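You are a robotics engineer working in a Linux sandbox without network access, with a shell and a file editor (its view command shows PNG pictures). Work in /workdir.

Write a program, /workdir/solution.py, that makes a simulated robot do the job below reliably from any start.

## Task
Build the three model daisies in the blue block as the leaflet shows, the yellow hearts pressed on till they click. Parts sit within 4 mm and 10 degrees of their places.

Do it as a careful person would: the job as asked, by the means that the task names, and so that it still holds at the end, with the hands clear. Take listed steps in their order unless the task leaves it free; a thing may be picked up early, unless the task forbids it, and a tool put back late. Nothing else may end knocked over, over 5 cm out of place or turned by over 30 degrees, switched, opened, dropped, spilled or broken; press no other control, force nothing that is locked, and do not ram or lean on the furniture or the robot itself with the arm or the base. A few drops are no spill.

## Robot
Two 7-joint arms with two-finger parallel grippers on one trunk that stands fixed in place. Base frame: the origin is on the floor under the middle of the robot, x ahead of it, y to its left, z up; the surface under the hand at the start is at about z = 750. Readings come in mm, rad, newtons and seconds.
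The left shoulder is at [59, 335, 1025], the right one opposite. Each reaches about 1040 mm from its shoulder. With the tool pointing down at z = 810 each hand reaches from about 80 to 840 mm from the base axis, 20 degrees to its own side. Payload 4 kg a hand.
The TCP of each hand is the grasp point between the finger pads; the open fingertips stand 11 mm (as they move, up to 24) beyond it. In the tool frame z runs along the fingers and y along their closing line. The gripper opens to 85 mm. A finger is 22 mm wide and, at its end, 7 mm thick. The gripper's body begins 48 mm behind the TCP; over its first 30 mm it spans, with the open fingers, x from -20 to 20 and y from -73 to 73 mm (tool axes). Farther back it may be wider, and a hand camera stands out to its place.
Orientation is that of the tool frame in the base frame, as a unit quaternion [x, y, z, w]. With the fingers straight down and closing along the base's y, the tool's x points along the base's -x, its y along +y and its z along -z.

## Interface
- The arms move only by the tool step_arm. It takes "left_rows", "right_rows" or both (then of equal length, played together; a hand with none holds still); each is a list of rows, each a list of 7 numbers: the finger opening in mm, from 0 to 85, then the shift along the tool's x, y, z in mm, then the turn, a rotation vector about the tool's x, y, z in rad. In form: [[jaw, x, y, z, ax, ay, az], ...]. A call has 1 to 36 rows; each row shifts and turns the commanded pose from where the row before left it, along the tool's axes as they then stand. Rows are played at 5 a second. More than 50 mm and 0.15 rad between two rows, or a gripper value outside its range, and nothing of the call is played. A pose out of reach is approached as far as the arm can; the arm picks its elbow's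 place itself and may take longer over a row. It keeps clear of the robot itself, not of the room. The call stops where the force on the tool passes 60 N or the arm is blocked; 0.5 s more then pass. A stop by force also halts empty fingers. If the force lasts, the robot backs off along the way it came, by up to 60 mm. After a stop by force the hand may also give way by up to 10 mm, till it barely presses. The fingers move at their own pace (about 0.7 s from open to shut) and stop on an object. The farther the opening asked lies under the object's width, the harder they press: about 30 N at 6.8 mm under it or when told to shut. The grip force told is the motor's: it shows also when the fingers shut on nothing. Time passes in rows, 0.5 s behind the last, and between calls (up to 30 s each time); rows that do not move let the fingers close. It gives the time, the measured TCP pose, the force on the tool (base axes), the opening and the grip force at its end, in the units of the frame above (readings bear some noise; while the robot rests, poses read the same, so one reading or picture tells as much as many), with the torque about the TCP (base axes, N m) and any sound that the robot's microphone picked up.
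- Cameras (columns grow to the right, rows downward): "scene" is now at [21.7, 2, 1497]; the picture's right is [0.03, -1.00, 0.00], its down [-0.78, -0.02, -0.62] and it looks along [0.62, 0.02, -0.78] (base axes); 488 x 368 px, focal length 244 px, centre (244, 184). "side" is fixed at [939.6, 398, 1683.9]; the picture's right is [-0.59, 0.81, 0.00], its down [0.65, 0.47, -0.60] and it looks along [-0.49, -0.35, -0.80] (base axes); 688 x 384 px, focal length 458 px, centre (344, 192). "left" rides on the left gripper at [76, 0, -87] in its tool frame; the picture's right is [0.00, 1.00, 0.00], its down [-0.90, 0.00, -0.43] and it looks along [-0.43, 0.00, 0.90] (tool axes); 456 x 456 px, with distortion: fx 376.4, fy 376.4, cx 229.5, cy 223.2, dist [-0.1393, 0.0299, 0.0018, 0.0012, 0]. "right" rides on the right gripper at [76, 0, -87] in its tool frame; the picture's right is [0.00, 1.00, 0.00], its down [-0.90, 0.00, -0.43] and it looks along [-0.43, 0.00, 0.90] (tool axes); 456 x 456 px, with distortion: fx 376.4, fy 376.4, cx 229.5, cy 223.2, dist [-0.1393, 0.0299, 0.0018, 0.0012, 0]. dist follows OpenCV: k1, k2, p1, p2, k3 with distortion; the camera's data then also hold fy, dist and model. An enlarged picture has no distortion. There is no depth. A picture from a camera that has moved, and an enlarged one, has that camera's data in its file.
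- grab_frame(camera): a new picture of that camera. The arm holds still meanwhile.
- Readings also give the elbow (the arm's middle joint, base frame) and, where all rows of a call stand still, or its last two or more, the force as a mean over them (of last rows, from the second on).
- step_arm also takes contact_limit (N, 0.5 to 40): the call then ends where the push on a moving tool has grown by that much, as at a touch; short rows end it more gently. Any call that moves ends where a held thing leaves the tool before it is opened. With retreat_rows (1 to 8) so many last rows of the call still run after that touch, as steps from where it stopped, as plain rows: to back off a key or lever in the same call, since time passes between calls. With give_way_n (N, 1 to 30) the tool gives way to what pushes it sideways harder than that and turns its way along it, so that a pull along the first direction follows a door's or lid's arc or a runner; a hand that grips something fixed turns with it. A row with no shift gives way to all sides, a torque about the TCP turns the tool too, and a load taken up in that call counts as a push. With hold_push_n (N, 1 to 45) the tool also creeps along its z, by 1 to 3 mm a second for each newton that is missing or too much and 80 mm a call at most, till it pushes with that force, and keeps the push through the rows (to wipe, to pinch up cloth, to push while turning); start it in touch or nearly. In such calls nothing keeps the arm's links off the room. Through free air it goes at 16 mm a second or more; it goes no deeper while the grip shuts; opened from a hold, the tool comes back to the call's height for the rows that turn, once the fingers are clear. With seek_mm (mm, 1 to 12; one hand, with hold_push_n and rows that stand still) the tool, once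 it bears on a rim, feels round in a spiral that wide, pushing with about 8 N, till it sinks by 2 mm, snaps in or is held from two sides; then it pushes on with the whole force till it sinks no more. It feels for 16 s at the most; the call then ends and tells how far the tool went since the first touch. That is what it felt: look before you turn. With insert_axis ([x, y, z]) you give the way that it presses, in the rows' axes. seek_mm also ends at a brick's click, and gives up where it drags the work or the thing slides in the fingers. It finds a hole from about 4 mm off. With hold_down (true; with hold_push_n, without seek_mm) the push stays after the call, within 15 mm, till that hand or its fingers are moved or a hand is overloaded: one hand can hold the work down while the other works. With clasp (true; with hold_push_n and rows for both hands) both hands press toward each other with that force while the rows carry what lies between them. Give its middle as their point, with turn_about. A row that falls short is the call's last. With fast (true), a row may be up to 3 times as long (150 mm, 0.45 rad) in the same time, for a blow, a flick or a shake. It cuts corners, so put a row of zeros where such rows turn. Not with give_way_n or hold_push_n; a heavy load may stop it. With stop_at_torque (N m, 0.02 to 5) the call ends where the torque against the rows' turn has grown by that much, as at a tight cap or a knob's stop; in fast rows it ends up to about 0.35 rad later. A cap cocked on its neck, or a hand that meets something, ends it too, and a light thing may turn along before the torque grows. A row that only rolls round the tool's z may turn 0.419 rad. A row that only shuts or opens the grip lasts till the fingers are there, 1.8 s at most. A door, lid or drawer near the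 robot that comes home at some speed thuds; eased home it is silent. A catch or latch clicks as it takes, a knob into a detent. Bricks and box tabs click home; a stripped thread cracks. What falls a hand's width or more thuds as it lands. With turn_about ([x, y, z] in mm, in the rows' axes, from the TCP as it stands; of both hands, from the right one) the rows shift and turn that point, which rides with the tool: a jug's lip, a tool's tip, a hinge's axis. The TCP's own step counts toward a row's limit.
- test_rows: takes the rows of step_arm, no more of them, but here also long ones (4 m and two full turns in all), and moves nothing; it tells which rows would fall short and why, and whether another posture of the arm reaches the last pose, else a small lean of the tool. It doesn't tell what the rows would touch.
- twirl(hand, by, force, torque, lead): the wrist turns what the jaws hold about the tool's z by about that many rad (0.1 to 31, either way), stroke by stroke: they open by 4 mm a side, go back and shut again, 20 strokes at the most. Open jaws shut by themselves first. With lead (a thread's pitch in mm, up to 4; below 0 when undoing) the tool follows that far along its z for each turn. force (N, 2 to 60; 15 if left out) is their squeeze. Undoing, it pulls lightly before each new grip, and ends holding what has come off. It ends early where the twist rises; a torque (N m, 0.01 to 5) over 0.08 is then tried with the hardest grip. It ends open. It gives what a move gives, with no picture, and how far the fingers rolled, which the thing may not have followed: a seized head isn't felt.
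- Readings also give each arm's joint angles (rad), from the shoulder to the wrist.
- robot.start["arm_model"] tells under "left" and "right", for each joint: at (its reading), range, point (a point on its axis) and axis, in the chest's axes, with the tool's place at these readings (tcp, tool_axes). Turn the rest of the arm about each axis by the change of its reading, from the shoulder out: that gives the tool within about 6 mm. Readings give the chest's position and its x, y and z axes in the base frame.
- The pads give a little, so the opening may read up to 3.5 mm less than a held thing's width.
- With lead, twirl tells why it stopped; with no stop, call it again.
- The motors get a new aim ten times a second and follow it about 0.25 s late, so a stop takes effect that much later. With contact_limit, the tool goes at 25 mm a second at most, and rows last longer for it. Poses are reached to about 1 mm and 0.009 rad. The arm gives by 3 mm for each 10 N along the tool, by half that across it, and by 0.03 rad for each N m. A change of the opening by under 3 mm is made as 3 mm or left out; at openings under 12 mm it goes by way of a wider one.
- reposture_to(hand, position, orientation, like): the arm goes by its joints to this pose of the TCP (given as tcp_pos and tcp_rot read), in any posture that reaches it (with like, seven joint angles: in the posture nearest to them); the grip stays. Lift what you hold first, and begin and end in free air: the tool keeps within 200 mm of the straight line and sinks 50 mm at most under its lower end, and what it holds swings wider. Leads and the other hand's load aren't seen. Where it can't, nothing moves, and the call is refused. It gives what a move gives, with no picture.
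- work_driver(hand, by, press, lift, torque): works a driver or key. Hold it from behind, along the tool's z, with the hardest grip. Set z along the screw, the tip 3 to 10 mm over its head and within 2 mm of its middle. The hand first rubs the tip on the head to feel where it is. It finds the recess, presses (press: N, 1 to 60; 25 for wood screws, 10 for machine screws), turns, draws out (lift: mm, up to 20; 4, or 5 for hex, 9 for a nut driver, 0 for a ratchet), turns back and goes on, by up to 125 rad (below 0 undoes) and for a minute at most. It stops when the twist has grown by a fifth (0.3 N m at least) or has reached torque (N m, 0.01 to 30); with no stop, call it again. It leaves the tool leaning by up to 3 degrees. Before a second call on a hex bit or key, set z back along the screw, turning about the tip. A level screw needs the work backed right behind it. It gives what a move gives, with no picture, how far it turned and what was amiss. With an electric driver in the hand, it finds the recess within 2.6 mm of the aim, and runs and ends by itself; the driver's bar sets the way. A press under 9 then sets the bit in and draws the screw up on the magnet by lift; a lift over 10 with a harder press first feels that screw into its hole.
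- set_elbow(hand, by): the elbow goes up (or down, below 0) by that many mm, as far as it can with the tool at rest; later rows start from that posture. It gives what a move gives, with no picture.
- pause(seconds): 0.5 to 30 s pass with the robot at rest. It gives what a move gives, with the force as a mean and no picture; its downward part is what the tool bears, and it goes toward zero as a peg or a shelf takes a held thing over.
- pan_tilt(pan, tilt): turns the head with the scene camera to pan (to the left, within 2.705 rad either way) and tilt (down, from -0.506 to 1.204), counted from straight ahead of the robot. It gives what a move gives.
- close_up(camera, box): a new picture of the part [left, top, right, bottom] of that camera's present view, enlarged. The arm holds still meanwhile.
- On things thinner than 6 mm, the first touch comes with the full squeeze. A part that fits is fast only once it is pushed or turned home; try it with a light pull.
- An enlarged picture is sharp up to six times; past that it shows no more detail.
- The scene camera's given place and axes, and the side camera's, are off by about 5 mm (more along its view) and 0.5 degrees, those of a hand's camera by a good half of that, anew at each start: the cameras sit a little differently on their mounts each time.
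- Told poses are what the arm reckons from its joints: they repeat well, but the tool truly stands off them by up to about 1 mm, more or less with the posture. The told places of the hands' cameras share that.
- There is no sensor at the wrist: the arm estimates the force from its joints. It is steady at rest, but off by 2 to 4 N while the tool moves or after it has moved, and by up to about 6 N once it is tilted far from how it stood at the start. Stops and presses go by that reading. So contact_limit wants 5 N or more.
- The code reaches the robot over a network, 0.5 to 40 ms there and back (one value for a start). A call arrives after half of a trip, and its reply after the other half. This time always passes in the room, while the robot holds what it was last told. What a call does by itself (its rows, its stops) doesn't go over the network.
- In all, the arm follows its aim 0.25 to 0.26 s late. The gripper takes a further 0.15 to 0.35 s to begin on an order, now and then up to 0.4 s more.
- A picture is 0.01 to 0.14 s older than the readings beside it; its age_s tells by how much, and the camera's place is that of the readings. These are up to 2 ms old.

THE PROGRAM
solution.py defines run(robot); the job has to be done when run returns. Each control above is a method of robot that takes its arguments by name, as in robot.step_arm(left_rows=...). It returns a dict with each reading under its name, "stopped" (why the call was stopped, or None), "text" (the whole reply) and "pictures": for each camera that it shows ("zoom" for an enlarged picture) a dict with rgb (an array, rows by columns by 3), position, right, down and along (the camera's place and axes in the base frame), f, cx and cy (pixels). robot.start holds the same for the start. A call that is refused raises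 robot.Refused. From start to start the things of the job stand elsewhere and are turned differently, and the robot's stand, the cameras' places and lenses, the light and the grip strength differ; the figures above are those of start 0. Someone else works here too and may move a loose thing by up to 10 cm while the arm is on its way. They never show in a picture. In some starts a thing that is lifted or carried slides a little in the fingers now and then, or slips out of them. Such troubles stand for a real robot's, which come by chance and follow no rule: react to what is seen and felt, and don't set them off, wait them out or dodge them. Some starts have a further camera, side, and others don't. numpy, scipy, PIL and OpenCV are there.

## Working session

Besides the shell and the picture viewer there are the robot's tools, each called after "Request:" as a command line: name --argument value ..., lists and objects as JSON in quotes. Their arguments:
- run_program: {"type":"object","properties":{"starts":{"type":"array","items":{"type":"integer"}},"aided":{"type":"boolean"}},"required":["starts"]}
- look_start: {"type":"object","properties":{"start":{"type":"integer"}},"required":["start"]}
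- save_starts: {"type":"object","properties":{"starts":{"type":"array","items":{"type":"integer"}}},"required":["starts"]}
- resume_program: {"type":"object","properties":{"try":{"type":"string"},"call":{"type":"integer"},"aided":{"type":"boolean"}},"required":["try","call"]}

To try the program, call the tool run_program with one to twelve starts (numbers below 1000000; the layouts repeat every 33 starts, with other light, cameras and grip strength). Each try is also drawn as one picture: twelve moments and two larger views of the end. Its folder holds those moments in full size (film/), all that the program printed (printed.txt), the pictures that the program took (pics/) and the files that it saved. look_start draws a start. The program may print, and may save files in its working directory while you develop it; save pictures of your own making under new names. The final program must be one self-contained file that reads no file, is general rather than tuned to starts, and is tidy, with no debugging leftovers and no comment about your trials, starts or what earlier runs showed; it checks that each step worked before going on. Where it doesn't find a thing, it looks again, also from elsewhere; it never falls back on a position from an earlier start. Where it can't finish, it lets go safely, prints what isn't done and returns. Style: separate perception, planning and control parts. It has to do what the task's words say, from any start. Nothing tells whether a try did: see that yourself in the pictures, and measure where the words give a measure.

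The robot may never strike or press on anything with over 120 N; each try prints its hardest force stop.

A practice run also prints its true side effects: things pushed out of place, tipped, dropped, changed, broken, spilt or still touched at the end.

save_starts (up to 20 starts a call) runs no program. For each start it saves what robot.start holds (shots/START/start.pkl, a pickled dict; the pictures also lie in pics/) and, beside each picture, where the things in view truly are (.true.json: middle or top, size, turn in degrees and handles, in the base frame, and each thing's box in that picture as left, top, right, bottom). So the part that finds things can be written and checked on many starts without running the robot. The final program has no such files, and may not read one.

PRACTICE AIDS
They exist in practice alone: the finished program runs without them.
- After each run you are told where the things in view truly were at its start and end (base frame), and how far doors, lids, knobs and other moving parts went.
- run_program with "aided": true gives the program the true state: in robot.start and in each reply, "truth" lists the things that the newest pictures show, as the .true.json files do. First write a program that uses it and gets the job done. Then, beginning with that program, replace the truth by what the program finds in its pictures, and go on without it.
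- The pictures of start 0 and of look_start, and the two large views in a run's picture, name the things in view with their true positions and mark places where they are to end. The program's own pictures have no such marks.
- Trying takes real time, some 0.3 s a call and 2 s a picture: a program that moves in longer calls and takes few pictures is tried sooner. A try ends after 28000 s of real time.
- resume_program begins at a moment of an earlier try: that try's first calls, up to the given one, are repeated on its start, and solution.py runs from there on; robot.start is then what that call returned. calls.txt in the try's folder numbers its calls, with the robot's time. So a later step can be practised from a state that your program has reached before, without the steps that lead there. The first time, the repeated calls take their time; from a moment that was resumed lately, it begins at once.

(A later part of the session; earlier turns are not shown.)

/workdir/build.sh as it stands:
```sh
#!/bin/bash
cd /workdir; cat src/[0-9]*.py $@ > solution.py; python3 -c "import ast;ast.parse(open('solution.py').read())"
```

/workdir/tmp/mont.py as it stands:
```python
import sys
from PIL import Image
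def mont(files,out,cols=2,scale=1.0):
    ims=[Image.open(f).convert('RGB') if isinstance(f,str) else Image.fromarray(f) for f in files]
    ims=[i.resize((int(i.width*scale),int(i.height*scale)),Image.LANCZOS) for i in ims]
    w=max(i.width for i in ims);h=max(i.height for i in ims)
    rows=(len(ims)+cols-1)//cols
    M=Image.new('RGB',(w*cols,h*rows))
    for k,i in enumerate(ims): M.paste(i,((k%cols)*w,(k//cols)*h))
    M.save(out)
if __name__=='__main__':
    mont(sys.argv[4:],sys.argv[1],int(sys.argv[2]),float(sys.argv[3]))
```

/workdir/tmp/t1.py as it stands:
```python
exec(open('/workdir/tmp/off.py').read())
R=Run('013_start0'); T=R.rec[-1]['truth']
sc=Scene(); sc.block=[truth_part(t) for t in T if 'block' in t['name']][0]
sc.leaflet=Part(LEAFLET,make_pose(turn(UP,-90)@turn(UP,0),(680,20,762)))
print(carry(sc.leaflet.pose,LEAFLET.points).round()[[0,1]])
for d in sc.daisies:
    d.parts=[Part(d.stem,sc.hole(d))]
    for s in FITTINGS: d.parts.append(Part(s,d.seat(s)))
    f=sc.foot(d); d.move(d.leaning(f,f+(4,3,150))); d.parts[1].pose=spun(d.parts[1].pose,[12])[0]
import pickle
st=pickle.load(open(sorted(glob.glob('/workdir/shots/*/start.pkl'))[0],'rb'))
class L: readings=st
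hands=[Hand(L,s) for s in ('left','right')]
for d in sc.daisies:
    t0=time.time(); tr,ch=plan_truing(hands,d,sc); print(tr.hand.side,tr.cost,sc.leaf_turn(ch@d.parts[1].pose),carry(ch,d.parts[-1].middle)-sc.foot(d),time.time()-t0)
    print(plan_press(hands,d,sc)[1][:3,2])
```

```bash
cd /workdir; cat src/35_grasp.py src/40_control.py
```

```text
# ======================================================================================================
# Planning: viewpoints, grips and where a part goes
# ======================================================================================================

OPENING = 15.0          # the jaws open by this much more than a part is wide
HOVER = 38.0            # the last look at a part is from this far over the grip
PAD_SPOTS = grid(span(-10, 10, 1), [0], span(8, 29, 0.75))
GRIP_TILTS = (33, 24, 42, 14, 4, -8, -20, -32, -45, -55, 52, 62, -65, 110, 122, 135, 147, -122, -135, -147)


def viewpoints(hand, target, slant, distance, obstacles, yaws=None):
    """Tool poses with a free view of the target, and their yaws: the handiest first."""
    yaws = np.arange(0, 360, 20) if yaws is None else np.asarray(yaws, float)
    poses = np.array([looking_pose(target, yaw, slant, distance) for yaw in yaws])
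    postures, ease = hand.kinematics.typical(poses)
    costs = 3 * (1 - ease) + 0.5 * np.abs(postures - hand.joints).sum(1)
    others = obstacles[np.linalg.norm(obstacles[:, :3] - target, axis=1) > 45]
    body = hand.body
    for index in np.argsort(costs):
        pose = poses[index]
        sight = unit(carry(pose, CAMERA_MOUNT[:3, 3]) - target)
        along = np.clip((others[:, :3] - target) @ sight, 0, distance)
        aside = np.linalg.norm(others[:, :3] - target - along[:, None] * sight, axis=1) - others[:, 3]
        if (ease[index] > 0.15 and body.lowest(pose) > BOARD_Z + 35 and body.gap(pose, obstacles) > 15
                and aside[others[:, 2] > target[2] + 15].min(initial=99) > 12
                and forearm_gap(hand.kinematics, postures[index][None], obstacles) > 20):
            yield pose, yaws[index]


@dataclass
class Destination:
    """Poses in which a part may be let go; it comes down into them by rise."""
    poses: np.ndarray
    rise: float
    hosts: list                                 # what it is meant to touch there
    costs: np.ndarray = 0.0
    best_tilt: float = 33.0                     # the hand's camera then looks straight down the hole
    standoff: float = 0.0                       # from this far back the camera sees the place beyond the part
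    shunned: np.ndarray = field(default_factory=lambda: np.zeros(3))    # looking this way, it has leaves behind it

    def aiming_pose(self, placement):
        return moved(placement, self.rise * UP - self.standoff * heading(azimuth(placement[:3, 0])))


def daisy_destination(scene, daisy, shape):
    spins, rise = range(0, 360, 15), shape.entry + 12
    if shape is daisy.stem:
        return Destination(spun(scene.hole(daisy), spins), rise, [scene.block], best_tilt=-45.0)
    seat = daisy.seat(shape)
    if shape is LEAF:
        seat, spins = make_pose(swing(UP, seat[:3, 2]) @ scene.block.pose[:3, :3], seat[:3, 3]), (0, 180)
    hosts = [part for part in daisy.parts if part.shape is not shape]
    poses = spun(seat, spins)
    return Destination(poses, rise, hosts, standoff=max(45.0, shape.radius + 14),
                       shunned=scene.block.pose[:3, 0] * {CALYX: 1.7, RING: 1.0}.get(shape, 0.0))


def free_spots(scene, reach, without):
    """Three bare places on the board for a part that reaches so far from its middle."""
    obstacles = scene.obstacles(without=[without])
    spots = grid(span(230, 590, 15), span(-330, 330, 15), [BOARD_Z])
    room = np.array([(np.linalg.norm(obstacles[:, :2] - spot[:2], axis=1) - obstacles[:, 3]).min() for spot in spots])
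    inside = (scene.board.shape.bounds[1] - np.abs(carry(inverse(scene.board.pose), spots)))[:, :2].min(1)
    spare = np.minimum(room, inside - 10) - reach
    merit = np.minimum(spare, 45) - 0.1 * np.linalg.norm(spots[:, :2] - (420, 0), axis=1)
    chosen = []
    for spot in spots[np.argsort(-np.where(spare > 12, merit, spare - 1000))]:
        if len(chosen) < 3 and all(np.linalg.norm(spot - other) > 70 for other in chosen):
            chosen.append(spot)
    return chosen


def board_destination(scene, shape, part=None, held=None):
    """Somewhere on the board to take a part anew: upright, else on its side, else just as it is held."""
    spins = range(0, 360, 30 if shape.is_round else 180)
    on_side = [turn((0, 1, 0), 90) @ turn(UP, spin) for spin in spins]
    ways = [(rotation, 0.0) for rotation in on_side] if shape in STEMS else [(np.eye(3), 0.0)]
    if shape in (CALYX, HEART):
        ways += [(rotation, 8.0) for rotation in on_side]
    if held is not None:
        ways.append((held[:3, :3], 20.0))
    poses, costs = [], []
    spots = free_spots(scene, max(shape.radius, shape.height / 4), part)
    for (rank, spot), yaw, (rotation, cost) in itertools.product(enumerate(spots), range(0, 360, 30), ways):
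        rotation = turn(UP, yaw) @ rotation
        lowest = ((shape.points - shape.middle) @ rotation[2]).min()
        poses.append(make_pose(rotation, spot - lowest * UP - rotation @ shape.middle))
        lengthwise = rotation[:, 2] if shape in STEMS else rotation[:, 0] * (shape is LEAF)
        costs.append(cost + 0.7 * rank + 2 * abs(lengthwise[0]))
    return Destination(np.array(poses), 25.0, [], np.array(costs))


def best_placement(hand, shape, load_pose, destination, scene, carried=None, strict=True):
    """The cost and tool pose of the best way to bring a held part to its destination, or None.

    A plan made before the part is taken is strict, so that it still holds if the part sits a little otherwise.
    """
    holding = Body.of_hand(shape.width, shape, load_pose)
    empty = [Body.of_hand(shape.width + extra) for extra in (0, OPENING)]
    poses = destination.poses @ inverse(load_pose)
    falls = np.array([max(0.0, BOARD_Z + 1.5 - empty[0].lowest(pose)) for pose in poses])
    poses[:, 2, 3] += falls
    usable = (falls < 9) & (poses[:, 2, 2] < -0.4) & (np.abs(poses[:, 2, 1]) < 0.3)
    if not usable.any():
        return None
    poses, costs = poses[usable], (destination.costs + falls / 3)[usable]
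    postures, ease = hand.kinematics.typical(np.array([*poses, *map(destination.aiming_pose, poses)]))
    ease = ease.reshape(2, -1).min(0)
    costs = costs + 3 * (1 - ease) + 0.15 * np.abs(postures[:len(poses), 6]) + np.cross(UP, poses[:, :3, 1]).dot(destination.shunned) ** 2
    others = scene.obstacles(without=destination.hosts + [carried])
    hosts = np.vstack([host.balls for host in destination.hosts] + [np.zeros((0, 4))])
    best = None
    for index in np.argsort(costs):
        if ease[index] < (0.12 if strict else 0.03) or (best and best[0] < costs[index]):
            continue
        way = [moved(poses[index], height * UP) for height in span(0, destination.rise, 22)]
        way.append(destination.aiming_pose(poses[index]))
        gap = min(body.gap(pose, others) for pose in way for body in (holding, empty[1]))
        if (min(gap - 1.5, *(body.gap(pose, hosts) for pose in way for body in empty)) > (1.5 if strict else -1.0)
                and forearm_gap(hand.kinematics, postures[index][None], others) > 15):
            cost = costs[index] + max(0.0, 20 - gap) / 8
            best = (cost, poses[index]) if best is None or cost < best[0] else best
    return best


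def plan_truing(hands, daisy, scene):
    """The hand for setting a daisy right by its heart, the pose of its grip, and the move that it has to make."""
    heart, foot = daisy.parts[-1], scene.foot(daisy)
    change = turned(daisy.leaning(foot, foot + UP), turn(UP, -scene.leaf_turn(daisy.parts[1].pose)), foot)
    destination = Destination(np.array([change @ heart.pose]), 25.0, daisy.parts[:-1])
    transfer = plan_transfer(hands, heart, destination, scene)
    if transfer is None:
        raise Setback("no hand gets at the heart")
    return transfer, change


def plan_press(hands, daisy, scene):
    """The hand for pressing a daisy's heart, and its pose with the fingertips on the heart's top."""
    heart = daisy.parts[-1]
    destination = Destination(spun(daisy.seat(HEART), range(0, 360, 15)), 25.0, daisy.parts[:-1])
    destination.poses[:, :2, 3] = heart.pose[:2, 3]
    options = []
    for hand, tilt in itertools.product(hands, (0, 12, -12, 24, -24, 36)):
        rotation = hand_rotation(0, tilt)
        tool = make_pose(rotation, HEART.height * UP - rotation @ (-9 * np.sign(tilt), 0, PAD_TIP))
        best = best_placement(hand, HEART, inverse(tool), destination, scene, heart)
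        if best:
            options.append((best[0] + abs(tilt) / 10, hand, best[1]))
    if not options:
        raise Setback("no hand gets at the heart")
    return min(options, key=lambda option: option[0])[1:]


def between_pads(part, band, rotation, floor):
    """The tool pose of this rotation that holds a stretch of the part's axis best, and the length in touch."""
    shape, middle = part.shape, np.mean(band)
    axis, centre = rotation.T @ part.pose[:3, 2], carry(part.pose, middle * UP)
    line = PAD_SPOTS[:, None] + (span(*band, 1) - middle)[:, None] * axis
    margin = np.minimum(PAD_HALF - np.abs(line[..., 0]), PAD_TIP - line[..., 2])
    contact = np.clip(margin / 2, 0, 1).mean(1) * np.ptp(band)
    outer = (shape.width + OPENING) / 2 + 7
    corners = grid((-PAD_HALF, PAD_HALF), (-outer, outer), [PAD_TIP]) - PAD_SPOTS[:, None]
    over_underside = (corners @ axis).min(1) + middle
    over_floor = (corners @ rotation[2]).min(1) + centre[2] - floor
    merit = contact - 0.4 * np.maximum(0, 1.5 - over_underside) + 0.03 * PAD_SPOTS[:, 2] - 0.02 * np.abs(PAD_SPOTS[:, 0])
    index = np.argmax(np.where((over_floor > 1.8) & (over_underside > shape.finger_floor), merit, -99))
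    return make_pose(rotation, centre - rotation @ PAD_SPOTS[index]), contact[index]


def way_up(pose):
    """The steepest direction in which the open fingers leave a part without touching it."""
    return unit(UP - pose[2, 1] * pose[:3, 1])


def grips(part, obstacles, best_tilt):
    """Ways to take a part where it lies: cost, tilt of the hand to the part's axis, tool pose."""
    shape = part.shape
    body = Body.of_hand(shape.width + OPENING)
    support = BOARD_Z if part.lowest > BOARD_Z - 4 else TABLE_Z
    found = []
    for band, tilt, roll in itertools.product(shape.bands, GRIP_TILTS, range(0, 360, 30 if shape.is_round else 180)):
        rotation = part.pose[:3, :3] @ hand_rotation(roll, tilt)
        if abs(rotation[2, 1]) > 0.45 or rotation[2, 2] > -0.48:
            continue
        for floor in support + np.array([0, 2.5, 5, 8, 12]):
            pose, contact = between_pads(part, band, rotation, floor)
            if contact < 3.5 or body.lowest(pose) < support + 0.5:
                break
            gap = min(body.gap(moved(pose, height * way_up(pose)), obstacles) for height in (0, 12, HOVER))
            if gap > 1.5:
                foot = carry(inverse(pose @ CAMERA_MOUNT), part.pose[:3, 3])
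                cost = (abs(tilt - best_tilt) / 14 + 5 * (1 - contact / np.ptp(band)) + max(0.0, 8 - gap) / 4
                        + 2.5 * (abs(foot[1]) > 0.54 * foot[2]))
                found.append((cost, tilt, pose))
                break
    return found


@dataclass
class Transfer:
    """A hand takes a part, with the part at load_pose in the tool's frame."""
    cost: float
    hand: object
    load_pose: np.ndarray


def plan_transfer(hands, part, destination, scene):
    """The best hand and grip for bringing a part to a destination, or None."""
    obstacles = scene.obstacles(without=[part])
    options = grips(part, obstacles, destination.best_tilt)
    if not options:
        return None
    poses = np.array([pose for _, _, pose in options])
    ranked = []
    for hand in hands:
        postures, ease = hand.kinematics.typical(np.array([*poses, *(moved(p, HOVER * UP) for p in poses)]))
        ease = ease.reshape(2, -1).min(0)
        ranked += [(cost + 3 * (1 - e) + 0.15 * abs(posture[6]), hand, tilt, pose, posture)
                   for (cost, tilt, pose), e, posture in zip(options, ease, postures) if e > 0.12]
    best, tried = None, []
    for cost, hand, tilt, pose, posture in sorted(ranked, key=lambda option: option[0]):
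        if best and cost > best.cost:
            break
        if tried.count((hand, tilt)) < 2 and forearm_gap(hand.kinematics, posture[None], obstacles) > 15:
            tried.append((hand, tilt))
            load_pose = inverse(pose) @ part.pose
            placement = best_placement(hand, part.shape, load_pose, destination, scene, part)
            if placement and (best is None or cost + placement[0] < best.cost):
                best = Transfer(cost + placement[0], hand, load_pose)
    return best


# ======================================================================================================
# Control
# ======================================================================================================

SAFE_Z = 1090.0          # a hand this high is over everything on the table


class Link:
    """The line to the robot; it keeps the newest readings and counts the clicks heard."""

    def __init__(self, robot):
        self.robot = robot
        self.readings = dict(robot.start)
        self.clicks = 0

    def call(self, name, **arguments):
        try:
            reply = getattr(self.robot, name)(**arguments)
        except self.robot.Refused as refusal:
            raise Setback(f"{name} was refused: {refusal}") from refusal
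        self.readings.update(reply)
        self.clicks += sum(line.startswith("heard") and ("snap" in line or "click" in line) for line in reply["text"].splitlines())
        return reply

    def close_up(self, camera, box):
        return self.call("close_up", camera=camera, box=[int(round(b)) for b in box])["pictures"]["zoom"]


class Hand:
    """One arm with its gripper and camera. Aim is the pose that the arm was last sent to."""

    def __init__(self, link, side):
        self.link, self.side = link, side
        self.kinematics = Kinematics(link.readings, side)
        self.lens = link.readings["pictures"][side]
        self.mount = CAMERA_MOUNT
        self.aim = self.pose
        self.jaw = 85.0
        self.load = self.load_pose = None

    def _reading(self, name):
        return np.array(self.link.readings[f"{self.side}_{name}"], float)

    @property
    def pose(self):
        return make_pose(Rotation.from_quat(self._reading("tcp_rot")).as_matrix(), self._reading("tcp_pos"))

    @property
    def joints(self):
        return self._reading("joint angles")

    @property
    def width(self):
        return float(self._reading("width"))

    @property
    def force(self):
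        return self._reading("force")

    @property
    def body(self):
        return Body.of_hand(self.width, self.load, self.load_pose)

    @property
    def is_holding(self):
        return self.load is not None and self.jaw + 1.5 < self.width < self.load.width + 2.5

    @property
    def lag(self):
        """How far the tool is from its aim, a turn counting as at a lever of 150 mm."""
        error = inverse(self.aim) @ self.pose
        return max(np.linalg.norm(error[:3, 3]), 150 * Rotation.from_matrix(error[:3, :3]).magnitude())

    def play(self, poses, **options):
        """Step through tool poses. Returns whether a contact limit ended it; any other stop is a setback."""
        for first in range(0, len(poses), 36):
            start, rows = self.aim, []
            for pose in poses[first:first + 36]:
                step = inverse(self.aim) @ pose
                rows.append([self.jaw, *step[:3, 3].tolist(), *Rotation.from_matrix(step[:3, :3]).as_rotvec().tolist()])
                self.aim = pose
            stopped = self.link.call("step_arm", **{f"{self.side}_rows": rows}, **options)["stopped"]
            if stopped and "as much as was asked" in stopped:
                way = unit(self.aim[:3, 3] - start[:3, 3])
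                self.aim = moved(self.aim, way * (way @ (self.pose[:3, 3] - self.aim[:3, 3])))
                return True
            if stopped:
                self.aim = self.pose
                raise Setback(f"the {self.side} hand {stopped}")
        return False

    def line_to(self, goal):
        start = to_station(self.aim)
        return np.array([start, near_twist(to_station(goal), start[5])])

    def _run(self, corners, shift):
        stations = np.vstack([corners[:1], along_route(corners, shift)])
        ending = stations[-2] + np.array([[0.6], [0.9], [1.0], [1.0]]) * (stations[-1] - stations[-2])
        self.play(list(to_poses(np.vstack([stations[1:-1], ending]))))

    def follow(self, corners, shift=ROW_SHIFT):
        """Run along a route, slow down, come to rest, and make up for what is then amiss."""
        self._run(corners, shift)
        if self.lag > 2.2:
            self.rest()
        if 2.2 < self.lag < 25:
            goal, self.aim = self.aim, self.pose
            self._run(self.line_to(goal), 10)
        if self.lag > 5:
            self.aim = self.pose
            raise Setback(f"the {self.side} hand fell short of its pose")

    def glide(self, goal, shift=15.0):
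        """A short straight move."""
        self.follow(self.line_to(goal), shift)

    def creep(self, goal, way, distances):
        """Close in on a goal in stages, making up at each for how the arm hangs off its line. Returns whether it touched."""
        for distance in distances:
            if self.feel(moved(goal, distance * way), 12, 4.0):
                return True
            error = self.pose[:3, 3] - self.aim[:3, 3]
            self.aim = moved(self.aim, 0.7 * (error - way * (way @ error)))
        return False

    def feel(self, goal, limit, shift=2.5):
        """A slow straight move that ends at a touch. Returns whether it touched."""
        return self.play(list(to_poses(along_route(self.line_to(goal), shift))), contact_limit=limit)

    def push(self, goal):
        """Set the aim beyond what the tool bears on, so that the arm presses like a spring."""
        self.play([*to_poses(along_route(self.line_to(goal), 2.0)), goal, goal])

    def back_off(self, grip, distance):
        """Rise from the pose of a grip, if the hand has come as far as that."""
        if np.linalg.norm((self.aim - grip)[:3, 3]) < 30:
            self.glide(moved(self.aim, distance * way_up(grip)))

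    def rest(self):
        self.play([self.aim] * 3)

    def reposture(self, pose, joints):
        self.link.call("reposture_to", hand=self.side, position=pose[:3, 3].tolist(),
                       orientation=Rotation.from_matrix(pose[:3, :3]).as_quat().tolist(), like=joints.tolist())
        self.aim = self.pose

    def set_jaw(self, opening):
        if abs(opening - self.jaw) > 0.5:
            self.jaw = float(opening)
            self.rest()

    def take(self, shape, load_pose):
        self.load, self.load_pose = shape, load_pose
        self.set_jaw(max(0.0, shape.width - 7))
        if not self.is_holding:
            self.let_go()
            raise Setback(f"the fingers missed the {shape.name}")

    def let_go(self):
        opening, self.load = self.load.width + OPENING, None
        self.set_jaw(opening)

    def view(self, target=None, half=None, of_load=False):
        """A picture of the space within half mm of a target, or of all that the camera sees."""
        camera = self.pose @ self.mount
        size = self.lens["rgb"].shape[0]
        box = (0, 0, size, size)
        if target is not None:
            local = carry(inverse(camera), target)
            offset = local[:2] / max(local[2], 1.0)
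            middle = self.lens["f"] * offset * (1 + self.lens["dist"][0] * min(offset @ offset, 0.8))
            reach = np.clip(self.lens["f"] * half / max(local[2], 1.0), size / 12, size / 2)
            middle = np.clip(middle + (self.lens["cx"], self.lens["cy"]), reach, size - reach)
            box = (*(middle - reach), *(middle + reach))
        view = View(self.link.close_up(self.side, box), camera)
        solids = [grid(*zip(*corners)) for corners in finger_boxes(self.width) + HAND_BOXES[:1]]
        if self.load and not of_load:
            solids += [carry(self.load_pose, solid) for solid in self.load.solids]
        view.hidden = view.cover([carry(self.pose, solid) for solid in solids])
        return view
```

```bash
cd /workdir; cat src/45_crew.py src/50_lookout.py
```

```text
class Crew:
    """Both arms in the scene. One works while the other waits at its own side."""

    def __init__(self, link, scene):
        self.link, self.scene = link, scene
        self.hands = [Hand(link, "left"), Hand(link, "right")]
        self.working = None

    def nearest(self, point):
        return self.hands[0 if point[1] > 0 else 1]

    def other(self, hand):
        return self.hands[hand is self.hands[0]]

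    def obstacles(self, hand):
        other = self.other(hand)
        return np.vstack([self.scene.obstacles(), arm_balls(other.kinematics, other.joints)])

    def _route(self, hand, goal):
        return find_route(hand.kinematics, hand.joints, hand.aim, goal, hand.body, self.obstacles(hand))

    def park(self, hand):
        """Take a hand out of the way and out of the head camera's view, into its usual posture."""
        home = hand.kinematics.forward(PARK_JOINTS[None])[0][0]
        route = self._route(hand, home) if self.scene.block else None
        if route is None:
            hand.glide(moved(hand.aim, max(0.0, SAFE_Z - hand.aim[2, 3]) * UP), 30)
            route = self._route(hand, home)
        if route is not None:
            hand.follow(route)
        if route is None or np.abs(hand.joints - PARK_JOINTS).max() > 0.5:
            hand.reposture(home, PARK_JOINTS)
        self.working = None

    def make_way(self, hand=None):
        if self.working not in (None, hand):
            self.park(self.working)

    def travel(self, hand, goal):
        self.make_way(hand)
        if hand.body.gap(goal, self.obstacles(hand)) < 0:
            raise Setback(f"the {hand.side} hand has no room at {goal[:3, 3].round()}")
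        route = self._route(hand, goal)
        if route is None and self.working:
            self.park(hand)
            route = self._route(hand, goal)
        if route is None:
            raise Setback(f"the {hand.side} hand finds no way to {goal[:3, 3].round()}")
        self.working = hand
        hand.follow(route)

    def go_look(self, hand, target, slants, distance, yaws=None):
        """Bring a hand's camera to a view of the target, at the first slant that gives one. Returns its yaw."""
        self.make_way(hand)
        obstacles = self.obstacles(hand)
        choices = itertools.chain.from_iterable(viewpoints(hand, target, slant, distance, obstacles, yaws) for slant in slants)
        choices = list(itertools.islice(choices, 3))
        if not choices:
            raise Setback(f"the {hand.side} hand has no view of {target.round()}")
        pose, yaw = next((c for c in choices if self._route(hand, c[0]) is not None), choices[0])
        self.travel(hand, pose)
        return yaw

    def head_views(self, error):
        """Enlarged pictures of the whole work area from the head, whose camera is off its told place by error."""
        self.make_way()
        self.link.call("pan_tilt", pan=0.0, tilt=1.05)
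        picture = self.link.call("grab_frame", camera="scene")["pictures"]["scene"]
        whole = View(picture)
        height, width = whole.rgb.shape[:2]
        pixels = whole.project(grid(*WORK_AREA.T, [BOARD_Z]))
        low, high = np.maximum(pixels.min(0), 0), np.minimum(pixels.max(0), (width, height))
        size = max((high - low) / (width, height)) / 2.9 * np.array([width, height])
        corners = grid(*(np.linspace(a, b - s, int(np.ceil((b - a) / s))) for a, b, s in zip(low, high, size)))
        camera = moved(whole.camera, error)
        return [View(self.link.close_up("scene", (*corner, *(corner + size))), camera) for corner in corners]


class Lookout:
    """Takes the cameras where they are needed and keeps the scene up to date."""

    def __init__(self, crew):
        self.crew, self.scene = crew, crew.scene
        self.head_error = np.zeros(3)
        self.misses = []                        # places where a part wasn't found or couldn't be taken

    def calibrate(self, hand):
        results = []
        while len(results) < 3 and not any(share > 0.42 for _, share in results):
            if results:
                hand.glide(moved(hand.aim, (70, 0, 0)), 30)
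            views = {}
            for opening in PAD_FACES:
                hand.set_jaw(opening)
                views[opening] = hand.view(carry(hand.pose, (PAD_HALF, 0, 5)), 24 + 0.3 * opening)
                views[opening].camera, views[opening].hidden[:] = CAMERA_MOUNT, 0
            results.append(camera_mount(views))
        hand.mount = max(results, key=lambda result: result[1])[0]

    def _sweep(self):
        """Pictures of the work area from the hands, high over it."""
        views = []
        for y, x in grid((340, 1, -340), (340, 640)):
            target = np.array([x, y, BOARD_Z])
            hand = self.crew.nearest(target)
            with contextlib.suppress(Setback):
                self.crew.go_look(hand, target, (0, 15, 30), 480)
                views.append(hand.view())
        if not views:
            raise Setback("the hands get no view of the table")
        return views

    def _furnish(self, views):
        overhead = Overhead(views, WORK_AREA)
        board, wood = spot_board(overhead, self.scene.block)
        leaflet = board and spot_leaflet(overhead, views, board, wood)
        if leaflet is None:
            raise Setback("the board with the leaflet isn't to be seen")
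        self.scene.board, self.scene.leaflet = board, leaflet

    def _inspect_block(self):
        block, views = self.scene.block, []
        hand = self.crew.nearest(block.middle)
        for slants in ((8, 20, 30), (42, 52)):
            self.crew.go_look(hand, block.middle, slants, 320, range(-60, 61, 20))
            views.append(hand.view(block.middle, 150))
        pose = locate_block(block, views, (14, 7, 3, 1.5))
        if pose is None:
            raise Setback("the block isn't where it was seen")
        self.scene.move_block(pose)

    def survey(self, by_hands=False, anew=False):
        """Find the loose parts, and the block if it has moved; anew, the board and the leaflet too.

        A hand's close look at the block shows how far the head camera is off.
        """
        scene = self.scene
        views = self._sweep() if by_hands else self.crew.head_views(self.head_error)
        seen = spot_block(Overhead(views, WORK_AREA), views)
        if anew and seen is None:
            raise Setback("the block isn't to be seen")
        if anew or seen and np.linalg.norm(seen.middle - scene.block.middle) > 7:
            scene.move_block(seen.pose)
            if anew:
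                self._furnish(views)
            self._inspect_block()
        if anew and not by_hands:
            error = scene.block.middle - seen.middle
            self.head_error = self.head_error + error
            for view in views:
                view.camera = moved(view.camera, error)
            self._furnish(views)
        masked = [carry(thing.pose, solid) for thing in scene.standing[1:] for solid in thing.shape.solids]
        scene.loose = spot_parts(views, swollen(masked, 8.0), scene.block)

    def _misses_near(self, point):
        return sum(np.linalg.norm(miss - point) < 25 for miss in self.misses)

    def _inspect(self, guess):
        """Look at a part from above and from the side; from another side where it was missed before."""
        shape, misses = guess.shape, self._misses_near(guess.middle)
        distance, half = (240, 0.6 * shape.height) if shape in STEMS else (180, shape.radius + 20)
        yaws = np.arange(0, 360, 20)
        if shape in STEMS or shape is LEAF:
            yaws = azimuth(guess.pose[:3, 2 if shape in STEMS else 0]) + grid((90, 270), (-35, -15, 0, 15, 35)).sum(1)
        if misses:
            yaws = np.random.default_rng(misses).permutation(yaws)[:len(yaws) // 2]
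        nearest = self.crew.nearest(guess.middle)
        for hand in (nearest, self.crew.other(nearest)):
            with contextlib.suppress(Setback):
                views = []
                for slants in ((0, 12), (45, 35, 55)):
                    self.crew.go_look(hand, guess.middle, slants, distance, yaws if views or shape in STEMS else None)
                    views.append(hand.view(guess.middle, half))
                part = locate_part(guess, views)
                if part:
                    self.scene.fixtures["board"] = board_edge(self.scene.board, part, views)
                return part
        return None

    def find(self, shape):
        """A loose part of a shape, placed exactly."""
        scene = self.scene
        for attempt in range(6):
            guess = min((part for part in scene.loose if part.shape is shape), default=None, key=lambda part:
                        400 * self._misses_near(part.middle) + np.linalg.norm(part.middle - scene.block.middle))
            part = guess and self._inspect(guess)
            if part:
                scene.loose[scene.loose.index(guess)] = part
                if shape in STEMS and part.lowest > BOARD_Z + 6:
                    scene.fixtures.setdefault(shape.name, rest_balls(part))
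                return part
            if guess:
                self.misses.append(guess.middle)
            self.survey(by_hands=attempt % 3 == 1 and not guess)
        raise Lost(f"no {shape.name} is to be found")

    def check_part(self, hand, part, spot):
        """A last look at the spot where a part is to be gripped."""
        pose = relocate(part, hand.view(spot, 50 if part.shape in STEMS else part.shape.radius + 14))
        if pose is None:
            raise Setback(f"the {part.shape.name} isn't where it was")
        part.pose = pose

    def check_load(self, hand):
        """See how a part sits in the fingers. Returns whether that could be made out."""
        shape = hand.load
        if not hand.is_holding:
            raise Setback(f"the {shape.name} isn't in the {hand.side} hand")
        pose = hand.pose @ hand.load_pose
        grip = np.clip(carry(inverse(hand.load_pose), PAD_MIDDLE)[2], 0, shape.height)
        if shape in STEMS:
            view = hand.view(carry(pose, 0.5 * grip * UP), 0.6 * grip, of_load=True)
        else:
            view = hand.view(carry(pose, shape.middle), shape.radius + 10, of_load=True)
        load_pose, share = locate_load(shape, hand.pose, hand.load_pose, view)
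        if share > 0.35:
            hand.load_pose = load_pose
        return share > 0.35

    def check_place(self, hand, daisy):
        """The pose of the block or the stem that the held part goes to, as that hand's camera sees it."""
        scene, foot = self.scene, self.scene.foot(daisy)
        if daisy.parts:
            pose = locate_stem(daisy, foot, hand.view(foot + (daisy.stem.height - 10) * UP, 26))
            if pose is None:
                raise Setback(f"the tip of the {daisy.stem.name} isn't where it was")
            daisy.move(pose @ inverse(daisy.parts[0].pose))
            return pose
        view = hand.view()
        if view.project(foot + HOLE_DEPTH * UP).min() < 10:
            return scene.block.pose
        pose = locate_block(scene.block, [view], (5, 2.5, 1.2))
        if pose is None:
            raise Setback("the block isn't where it was")
        if np.linalg.norm((pose - scene.block.pose)[:3, 3]) > 5:
            scene.move_block(pose)
        return pose

    def check_fitted(self, daisy, part):
        """The pose of a part that was put on a daisy, or None, after looks from up to four places."""
        shape, foot = part.shape, self.scene.foot(daisy)
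        hand = self.crew.working or self.crew.nearest(foot)
        target, half = (carry(part.pose, (shape.height - 45) * UP), 55) if shape in STEMS else (part.middle, shape.radius + 16)
        yaws = azimuth(self.scene.block.pose[:3, 0]) + grid((90, 270), range(-55, 56, 22)).sum(1)
        views = []
        for look in range(4):
            with contextlib.suppress(Setback):
                yaw = self.crew.go_look(hand, target, (50, 40, 60), 190, yaws)
                apart = [other for other in yaws if 55 < angle_between(heading(other), heading(yaw)) < 135]
                yaws = apart if look % 2 == 0 and apart else yaws
                views.append(hand.view(target, half))
                pose = locate_fitted(part, daisy, foot, views[-2:]) if len(views) > 1 else None
                if pose is not None:
                    daisy.move(daisy.leaning(foot, carry(pose, max(shape.middle[2], shape.height - 45) * UP)))
                    return pose
            if look == 1:
                hand, yaws = self.crew.other(hand), np.arange(0, 360, 20)
        return None
```

```bash
cd /workdir; cat src/60_job.py; cat tmp/trace.py; cat tmp/tr.sh tmp/ed.py tmp/show.py
```

```text
# ======================================================================================================
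# The job
# ======================================================================================================

ATTEMPTS = 9
AWKWARD = 7.0           # a transfer that costs more is made easier by laying the part down elsewhere first
TOUCH, FIRMEST = 8.0, 48.0      # newtons
AIMS = np.array([(0, 0, 0), (0, 0, 0), (1, 0, 0), (-1, 0, 0), (0, 1, 0), (0, -1, 0), (2, 0, 0), (-2, 0, 0)])
FEELERS = [np.zeros(3)] + [radius * heading(yaw) for radius in (0.9, 1.8) for yaw in np.array([0, 180, 120, 300, 240, 60]) + 33 * radius]


class Builder:
    """Takes parts and puts them on the daisies."""

    def __init__(self, robot):
        self.link, self.scene = Link(robot), Scene()
        self.crew = Crew(self.link, self.scene)
        self.lookout = Lookout(self.crew)
        self.is_upset = False

    def prepare(self):
        for hand in self.crew.hands:
            hand.glide(moved(hand.aim, max(0.0, SAFE_Z - hand.aim[2, 3]) * UP), 30)
        for hand in self.crew.hands:
            self.crew.park(hand)
            self.lookout.calibrate(hand)
        for attempt in range(4):
            with contextlib.suppress(Setback):
                return self.lookout.survey(by_hands=attempt % 2 == 1, anew=True)
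        raise Lost("the block on its board isn't to be found")

    def grip(self, part, transfer, hover):
        """Look at a part from so high over it, go down and close the fingers on it."""
        hand, shape = transfer.hand, part.shape
        self.crew.make_way(hand)
        hand.set_jaw(shape.width + OPENING)
        grip = part.pose @ inverse(transfer.load_pose)
        way = way_up(grip)
        self.crew.travel(hand, moved(grip, hover * way))
        self.lookout.check_part(hand, part, carry(grip, PAD_MIDDLE))
        grip = part.pose @ inverse(transfer.load_pose)
        if not hand.creep(grip, way, (24, 14)):
            hand.feel(grip, TOUCH, 3.0)
        short = (inverse(hand.pose) @ grip)[:3, 3]
        if np.linalg.norm(short) > 3.5:
            raise Setback(f"something is in the way to the {shape.name}")
        hand.take(shape, moved(transfer.load_pose, short * (1, 0, 1)))

    def pick(self, part, transfer):
        hand, grip = transfer.hand, part.pose @ inverse(transfer.load_pose)
        lift = 45.0 if part in self.scene.loose else part.shape.entry + 14
        self.lookout.misses.append(part.middle)
        try:
            self.grip(part, transfer, max(HOVER, lift - 7))
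            self.scene.remove(part)
            self.lookout.misses.pop()
        finally:
            hand.back_off(grip, lift)
        self.lookout.check_load(hand)

    def _placement(self, hand, destination):
        best = best_placement(hand, hand.load, hand.load_pose, destination, self.scene, strict=False)
        if best is None:
            raise Setback(f"the {hand.side} hand can't bring the {hand.load.name} there")
        return best[1]

    def set_down(self, hand, destination):
        placement = self._placement(hand, destination)
        self.crew.travel(hand, destination.aiming_pose(placement))
        self.lookout.check_load(hand)
        part = Part(hand.load, placement @ hand.load_pose)
        sink = min(part.lowest, Body.of_hand(hand.width).lowest(placement) - 1) - BOARD_Z
        hand.feel(moved(placement, -sink * UP), TOUCH)
        hand.let_go()
        self.scene.loose.append(Part(part.shape, moved(part.pose, (BOARD_Z - part.lowest) * UP)))
        hand.glide(moved(hand.aim, 45 * UP))

    def line_up(self, hand, daisy):
        """Bring the held part over its place till the camera agrees. Returns the tool pose in which it is seated."""
        host = daisy.parts[0] if daisy.parts else self.scene.block
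        for _ in range(3):
            destination = daisy_destination(self.scene, daisy, hand.load)
            placement = self._placement(hand, destination)
            self.crew.travel(hand, destination.aiming_pose(placement))
            place = inverse(host.pose) @ placement @ hand.load_pose
            if not self.lookout.check_load(hand):
                break
            seated = self.lookout.check_place(hand, daisy) @ place @ inverse(hand.load_pose)
            if angle_between(seated[:3, 2], placement[:3, 2]) < 6 and np.linalg.norm((seated - placement)[:3, 3]) < 12:
                return seated
        raise Setback(f"the {hand.load.name} has shifted in the fingers")

    def slide_home(self, hand, seated, axis):
        """Lower the held part by feel, and feel round where it catches. Returns whether it came to bear on its seat."""
        shape = hand.load
        narrows = shape.entry - CALYX.seat * (shape is LEAF)

        def height():
            return (hand.pose[:3, 3] - seated[:3, 3]) @ axis

        hand.glide(moved(seated, (shape.entry + 12) * axis))
        if hand.creep(seated, axis, narrows + np.array([9, 6, 3.5])):
            return False
        for offset in FEELERS:
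            if offset.any():
                hand.glide(moved(seated, offset + (height() + 3) * axis), 2.0)
            if not hand.feel(moved(seated, offset - 10 * axis), TOUCH, 2.0):
                return False
            if not shape.leeway < height() < shape.entry - 5:
                break
        return abs(height()) < shape.leeway

    def fit(self, hand, daisy):
        """Put the held part in its place, let go and draw back. Where it misses, aim a little to each side."""
        shape = hand.load
        for aside in AIMS:
            seated = self.line_up(hand, daisy)
            seated = moved(seated, shape.catch * turn(UP, azimuth(seated[:3, 0])) @ aside)
            part = Part(shape, seated @ hand.load_pose)
            axis, clicks = part.pose[:3, 2], self.link.clicks
            try:
                if self.slide_home(hand, seated, axis) or self.link.clicks > clicks:
                    hand.let_go()
                    daisy.parts.append(part)
                    daisy.has_clicked = shape is HEART and self.link.clicks > clicks
                    return
            finally:
                if shape in STEMS and hand.load is None:
                    hand.glide(moved(hand.aim, -45 * hand.aim[:3, 2]))
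                else:
                    hand.glide(moved(seated, (shape.entry + 12) * axis))
        raise Setback(f"the {shape.name} doesn't go on")

    def deliver(self, part, daisy, may_relay):
        """Bring a part to its daisy, or, where it lies badly for that, to a better place on the board."""
        hands, scene = self.crew.hands, self.scene
        transfer = plan_transfer(hands, part, daisy_destination(scene, daisy, part.shape), scene)
        if transfer is None or may_relay and transfer.cost > AWKWARD:
            spots = board_destination(scene, part.shape, part)
            relay = plan_transfer(hands, part, spots, scene)
            if relay:
                self.pick(part, relay)
                return self.set_down(relay.hand, spots)
        if transfer is None:
            self.lookout.misses.append(part.middle)
            raise Setback(f"there is no way to take the {part.shape.name}")
        self.pick(part, transfer)
        return self.fit(transfer.hand, daisy)

    def press(self, daisy):
        """Push a heart down with the shut fingertips, harder and harder till it clicks."""
        hand, pose = plan_press(self.crew.hands, daisy, self.scene)
        self.crew.make_way(hand)
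        hand.set_jaw(0)
        self.crew.travel(hand, moved(pose, 25 * UP))
        try:
            hand.creep(pose, UP, (15, 9, 4))
            clicks, idle, goal = self.link.clicks, hand.force[2], moved(pose, -2 * UP)
            while not daisy.has_clicked and hand.force[2] - idle < FIRMEST and (pose - goal)[2, 3] < 55:
                drift = (hand.pose - pose)[:3, 3]
                if drift[2] < -9:
                    raise Setback("the fingertips found no heart to press")
                goal = moved(goal, -4 * UP - 0.5 * drift * (1, 1, 0))
                hand.push(goal)
                daisy.has_clicked = self.link.clicks > clicks
        finally:
            hand.glide(moved(pose, 25 * UP), 8)

    def confirm(self, daisy, may_redo):
        """Whether a daisy's newest part sits right. If it doesn't, it is put on anew or sought on the table."""
        part = daisy.parts[-1]
        pose = self.lookout.check_fitted(daisy, part)
        if pose is None:
            spare = sum(not other.has(part.shape) for other in self.scene.daisies if part.shape in other.shapes)
            self.lookout.survey()
            if sum(other.shape is part.shape for other in self.scene.loose) > spare:
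                self.scene.remove(part)
                return False
            return True
        too_high = (pose - part.pose)[2, 3] > 4
        askew = part.shape is LEAF and abs(self.scene.leaf_turn(pose)) > 6
        if (too_high or askew) and may_redo and not daisy.has_clicked:
            part.pose = pose
            self.deliver(part, daisy, may_relay=False)
            return False
        if part.shape is LEAF:
            part.pose = moved(pose, (part.pose - pose)[2, 3] * UP)
        return True

    def true_up(self, daisy):
        """See that a finished daisy stands upright with its leaves along the block; else set it so by its heart."""
        leaf, heart = daisy.parts[1], daisy.parts[-1]
        for attempt in range(5):
            with contextlib.suppress(Setback):
                poses = [self.lookout.check_fitted(daisy, part) for part in (leaf, heart)]
                if poses[0] is not None:
                    leaf.pose = spun(leaf.pose, [self.scene.leaf_turn(poses[0]) - self.scene.leaf_turn(leaf.pose)])[0]
                aside = np.linalg.norm((heart.middle - self.scene.foot(daisy))[:2])
                is_true = aside < 3.2 and abs(self.scene.leaf_turn(leaf.pose)) < 6
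                if is_true or attempt == 4:
                    return is_true
                transfer, change = plan_truing(self.crew.hands, daisy, self.scene)
                hand, grip = transfer.hand, heart.pose @ inverse(transfer.load_pose)
                try:
                    self.grip(heart, transfer, HOVER)
                    hand.glide(change @ hand.aim, 2.0)
                    daisy.move(change)
                    hand.let_go()
                finally:
                    hand.back_off(grip, 30)
        return False

    def recover(self):
        """After a setback: lay down what a hand still holds and look at everything anew."""
        for hand in self.crew.hands:
            if hand.is_holding:
                self.set_down(hand, board_destination(self.scene, hand.load, held=hand.pose @ hand.load_pose))
            hand.load = None
        self.lookout.survey()
        self.is_upset = False

    def add(self, daisy, shape):
        """Give a daisy its next part. Returns whether that worked."""
        for attempt in range(ATTEMPTS):
            try:
                if self.is_upset:
                    self.recover()
                if not daisy.has(shape):
                    self.deliver(self.lookout.find(shape), daisy, may_relay=attempt < 2)
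                if daisy.has(shape) and self.confirm(daisy, may_redo=attempt < ATTEMPTS - 3):
                    if shape is HEART and not daisy.has_clicked:
                        self.press(daisy)
                    if shape is not HEART or daisy.has_clicked:
                        return True
            except Lost as loss:
                print(loss)
                return False
            except Setback as setback:
                print(f"Trying again: {setback}")
                self.is_upset = True
        return False

    def finish(self):
        if any(hand.load for hand in self.crew.hands):
            with contextlib.suppress(Setback):
                self.recover()
        with contextlib.suppress(Setback):
            self.crew.make_way()


def run(robot):
    builder = Builder(robot)
    daisies = sorted(builder.scene.daisies, key=lambda daisy: daisy.stem.height)
    undone = {}
    try:
        builder.prepare()
    except Setback as setback:
        print(f"Nothing is built: {setback}")
        return
    for step in range(1 + len(FITTINGS)):
        for daisy in daisies:
            if daisy not in undone and not builder.add(daisy, daisy.shapes[step]):
                undone[daisy] = daisy.shapes[step]
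    for daisy in daisies:
        if daisy not in undone and not builder.true_up(daisy):
            print(f"The daisy with the {daisy.stem.name} may not stand quite true.")
    builder.finish()
    for daisy, shape in undone.items():
        print(f"Not done: the daisy with the {daisy.stem.name}, from the {shape.name} on.")
    if not undone:
        print("All three daisies are built.")

# ---------------- dev tracing (not part of the final program)
import pickle, traceback, time, functools, sys
exec(open('/workdir/tmp/truth.py').read())
np.set_printoptions(precision=1,suppress=True,linewidth=200)
REC=[]; LOG=[]; OUT=open('trace.txt','w'); CTX=[]; STATE={}
def note(*a):
    print('%6.1f'%STATE.get('clock',0),'  '*len(CTX)+' '.join(str(x) for x in a),file=OUT,flush=True)
_print=print
def print(*a,**k):
    if 'file' not in k: note('PRINT',*a)
    _print(*a,**k)
_call=Link.call
def call(self,name,**a):
    r=_call(self,name,**a); STATE['clock']=r.get('clock',STATE.get('clock',0)); STATE['n']=STATE.get('n',0)+1
    if r.get('truth'): STATE['truth']=r['truth']['things'] if isinstance(r['truth'],dict) else r['truth']
    extra=[l for l in r['text'].split('\n') if l.startswith('heard') or 'leant' in l]
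    if r.get('stopped') and 'as much as' not in r['stopped']: extra.append(r['stopped'])
    if extra: note('TEXT',extra)
    return r
Link.call=call
_play=Hand.play
def play(self,poses,**o):
    try: r=_play(self,poses,**o); return r
    finally: LOG.append(dict(n=STATE['n'],clock=STATE['clock'],side=self.side,ctx=tuple(CTX),aim=self.aim,pose=self.pose,joints=self.joints,force=self._reading('force'),o=o,rows=len(poses)))
Hand.play=play
_feel=Hand.feel
def feel(self,goal,limit,shift=2.5):
    r=_feel(self,goal,limit,shift)
    if CTX and CTX[-1] in ('slide_home','press') and shift<3 or r: note('feel','TOUCH' if r else 'free','off',self.pose[:3,3]-goal[:3,3],'F',self._reading('force'))
    return r
Hand.feel=feel
def keep(v,hand=None,**k):
    REC.append(dict(tag=CTX[-1] if CTX else '',ctx=tuple(CTX),clock=STATE['clock'],side=hand and hand.side,rgb=cv2.imencode('.png',v.rgb)[1],f=v.f,centre=v.centre,camera=v.camera,hidden=cv2.imencode('.png',v.hidden)[1],tool=hand and hand.pose,width=hand and hand.width,truth=STATE.get('truth'),**k)); v.rec=len(REC)-1; return v
_view=Hand.view
Hand.view=lambda self,*a,**k: keep(_view(self,*a,**k),self)
_hv=Crew.head_views
Crew.head_views=lambda self,e: [keep(v,head=True) for v in _hv(self,e)]
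def brief(x):
    if isinstance(x,Part): return f'{x.shape.name}@{x.middle}'
    if isinstance(x,(Shape,)): return x.name
    if isinstance(x,Daisy): return x.stem.name.split()[0]
    if isinstance(x,Hand): return x.side
    if isinstance(x,Transfer): u=x.load_pose[:3,2]; return f'{x.hand.side} cost {x.cost:.1f} tilt {np.degrees(np.arctan2(u[0],-u[2])):.0f}'
    if isinstance(x,(bool,float,np.floating,np.bool_)): return f'{x:.2f}' if isinstance(x,float) else str(x)
    return ''
def wrap(cls,*names):
    for name in names:
        def w(self,*a,_f=getattr(cls,name),_n=name,**k):
            if not _n.startswith(('check','line','slide')) and (_n!='grip' or 'true_up' in CTX): note(_n,*map(brief,a),f'#{STATE.get("n",0)}' if _n in('add','true_up') else '')
            CTX.append(_n)
            try:
                r=_f(self,*a,**k)
                if _n in('slide_home','confirm','true_up'): note('->',brief(r))
                return r
            finally: CTX.pop()
        setattr(cls,name,w)
wrap(Builder,'add','pick','set_down','line_up','slide_home','fit','press','confirm','recover','true_up','grip')
wrap(Lookout,'calibrate','survey','_inspect','check_part','check_load','check_place','check_fitted')
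_bf=best_fit
def best_fit(*a,**k):
    r=_bf(*a,**k); STATE.setdefault('shares',[]).append(r[1]); return r
def verr(shape,pose):
    if not STATE.get('truth') or pose is None: return ''
    c=carry(pose,shape.height/2*UP); T=[t for t in STATE['truth'] if (truth_part(t) or Part(None,None)).shape is shape]
    if not T: return ''
    t=min(T,key=lambda t:np.linalg.norm(t['centre']-c)); return f"| err {c-t['centre']} ttilt {t['tilt']}"
FITS=[]
def logged(name,describe):
    f=globals()[name]
    def w(*a):
        STATE['shares']=[]; r=f(*a); shape,before,after,views=describe(r,*a)
        FITS.append(dict(name=name,clock=STATE['clock'],shape=shape.name,solids=shape.solids if shape.name=='tip' else None,screens=shape.screens,before=before,after=after,views=[v.rec for v in views],shares=STATE['shares']))
        ref=shape.middle if name!='locate_stem' else shape.points[:,2].max()*UP
        note(name,'s',' '.join('%.2f'%s for s in STATE['shares']),'NONE' if after is None else f'd {carry(after,ref)-carry(before,ref)} turn {np.degrees(Rotation.from_matrix(after[:3,:3]@before[:3,:3].T).magnitude()):.1f} tilt {angle_between(after[:3,2],UP):.1f}',verr(shape,after),f'[{len(FITS)-1}]')
        return r
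    globals()[name]=w
logged('locate_part',lambda r,g,vs:(g.shape,g.pose,r and r.pose,vs))
logged('locate_block',lambda r,g,vs,re:(BLOCK,g.pose,r,vs))
logged('relocate',lambda r,p,v:(p.shape,p.pose,r,[v]))
logged('locate_load',lambda r,sh,tool,lp,v:(sh,tool@lp,tool@r[0],[v]))
logged('locate_stem',lambda r,d,h,v:(crown(d),d.parts[0].pose,r,[v]))
logged('locate_fitted',lambda r,p,d,f,vs:(p.shape,p.pose,r,vs))
_sp=spot_parts
def spot_parts(*a):
    r=_sp(*a); note('spotted',' '.join(f'{p.shape.name[:3]}({p.middle[0]:.0f},{p.middle[1]:.0f})' for p in r)); return r
_cm=camera_mount
def camera_mount(v):
    r=_cm(v); note('mount',r[0][:3,3]-CAMERA_MOUNT[:3,3],'%.2f'%r[1]); return r
_push=Hand.push
def push(self,g):
    _push(self,g); STATE['push']=(self.pose-g)[:3,3]; note('push',(self.pose-g)[:3,3],'F',self.force)
Hand.push=push
_take=Hand.take
def take(self,*a):
    _take(self,*a); note('width',self.width)
Hand.take=take
_run=run
def run(robot):
    try: _run(robot)
    except Exception: traceback.print_exc(); note(traceback.format_exc())
    pickle.dump(LOG,open('log.pkl','wb')); pickle.dump(REC,open('rec.pkl','wb')); pickle.dump(FITS,open('fits.pkl','wb'))
#!/bin/bash
# tr.sh RUN [from] [to]: compact trace
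sed 's/  */ /g; s/\[ /[/g; s/ \]/]/g; s/locate_//; s/ttilt /t/' /workdir/runs/$1/trace.txt | grep -v "spotted\|mount\|calibrate\|_inspect\|-> True" | awk -v a=${2:-0} -v b=${3:-99999} '$1>=a && $1<=b' | cut -c1-130
def sub(p,a,b,new):
    p='/workdir/src/'+p+'.py'; s=open(p).read(); i=s.index(a); j=s.index(b,i) if b else len(s); open(p,'w').write(s[:i]+new+s[j:])
def rep(p,a,b):
    p='/workdir/src/'+p+'.py'; s=open(p).read(); assert a in s,(p,a); open(p,'w').write(s.replace(a,b))
exec(open('/workdir/tmp/off.py').read())
R=Run(sys.argv[1]); ims=sum((R.pics(int(i)) for i in sys.argv[2:]),[])
sheet(ims,'show',3)
```

```bash
cd /workdir; ./build.sh; sed -i 's/turn(UP,-90)@turn(UP,0),(680,20,762)/turn(UP,90),(640,20,762)/' tmp/t1.py; python3 tmp/t1.py; cat tmp/off.py | head -60
```

```text
[[ 641. -193.  762.]
 [ 773. -193. 1020.]]
left 3.3025579675482533 -0.012136469879834522 [  0.   0. 138.] 4.82614803314209
[-0.03 -0.02 -1.  ]
right 2.952310972227599 -0.012136469879834522 [ -0.   0. 208.] 1.2483389377593994
[-0.03 -0.02 -1.  ]
right 3.50439617161887 -0.012136469879834522 [  0.   0. 173.] 2.7782702445983887
[-0.03 -0.02 -1.  ]
# offline helpers
import sys,pickle,json,time,glob; sys.path.insert(0,'/workdir'); sys.path.insert(0,'/workdir/tmp')
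exec(''.join(open(f).read() for f in sorted(glob.glob('/workdir/src/[0-9]*.py'))))
from mont import mont
exec(open('/workdir/tmp/truth.py').read())
np.set_printoptions(precision=2,suppress=True,linewidth=200)
SH={s.name:s for s in STEMS+FITTINGS+(BLOCK,)}
def load(run): return pickle.load(open(f'/workdir/runs/{run}/rec.pkl','rb'))
def mkview(r,mount=None):
    cam=r['camera'] if mount is None else r['tool']@mount
    v=View(dict(rgb=r['rgb'],f=r['f'],cx=r['centre'][0]+.5,cy=r['centre'][1]+.5,right=cam[:3,0],down=cam[:3,1],along=cam[:3,2],position=cam[:3,3]))
    if 'hidden' in r: v.hidden=r['hidden']
    return v
def draw(v,shape,pose,gain=1.0,img=None,k=2,col=(255,0,255)):
    im=cv2.resize(np.uint8(np.clip(v.rgb*gain,0,255)),None,fx=k,fy=k,interpolation=cv2.INTER_CUBIC) if img is None else img
    if img is None and v.hidden.any():
        for c in cv2.findContours(v.hidden,cv2.RETR_LIST,cv2.CHAIN_APPROX_NONE)[0]: cv2.polylines(im,[c*k],True,(255,128,0),1)
    for P,N,c,_ in expected_edges(shape,pose,v):
        for p in v.project(P): cv2.circle(im,tuple(np.int32(((p+.5)*k-.5)*8)),8,col if c!='dark' else (0,255,255),-1,shift=3)
    return im
def true_near(r,shape,near):
    c=[p for p in map(truth_part,r['truth'] or []) if p and p.shape is shape]
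    return min(c,key=lambda p:np.linalg.norm(p.middle-near)) if c else None
def mounts(run):
    import os
    f=f'/workdir/runs/{run}/mounts.pkl'
    if not os.path.exists(f):
        R=load(run); out={}
        for side in ('left','right'):
            rs=[r for r in R if r['tag']=='fingers' and r['side']==side]
            out[side]=camera_mount({o:mkview(dict(r,tool=np.eye(4)),CAMERA_MOUNT) for o,r in zip((0.0,40.0),rs)})
        pickle.dump(out,open(f,'wb'))
    return pickle.load(open(f,'rb'))
def handview(r,M):
    v=mkview(r,M[r['side']])
    v.hidden=v.cover([carry(r['tool'],grid(*zip(*b))) for b in finger_boxes(r['width'])+HAND_BOXES[:1]])
    return v
class Run:
    def __init__(s,name):
        s.dir=f'/workdir/runs/{name}'; s.rec=load(name); s.fits=pickle.load(open(s.dir+'/fits.pkl','rb')); s.log=pickle.load(open(s.dir+'/log.pkl','rb'))
    def view(s,i):
        r=dict(s.rec[i]); r['rgb']=cv2.imdecode(r['rgb'],-1); r['hidden']=cv2.imdecode(r['hidden'],-1); return mkview(r)
    def shape(s,i):
        f=s.fits[i]
        return f.get('obj') or SH.get(f['shape']) or Shape('tip','green',f['solids'],screens=f.get('screens',()))
    def views(s,i): return [s.view(j) for j in s.fits[i]['views']]
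    def pics(s,i,gain=1.3,k=1,both=True):
        f=s.fits[i]; out=[]
        for v in s.views(i):
            im=draw(v,s.shape(i),f['before'],gain,k=k,col=(0,128,255))
            if f['after'] is not None: im=draw(v,s.shape(i),f['after'],img=im if both else None,gain=gain,k=k)
            cv2.putText(im,f"{i} {f['name']} {f['shares'][-1]:.2f}",(4,14),0,.5,(255,255,0),1); out.append(im)
        return out
def sheet(ims,name,cols=3,size=None):
    if size: ims=[cv2.resize(i,(size,size),interpolation=cv2.INTER_AREA) for i in ims]
    h,w=max(i.shape[0] for i in ims),max(i.shape[1] for i in ims); rows=-(-len(ims)//cols)
    o=np.zeros((rows*h,cols*w,3),np.uint8)
    for n,i in enumerate(ims): o[n//cols*h:n//cols*h+i.shape[0],n%cols*w:n%cols*w+i.shape[1]]=i
    cv2.imwrite(f'/workdir/tmp/{name}.png',o[...,::-1])
```

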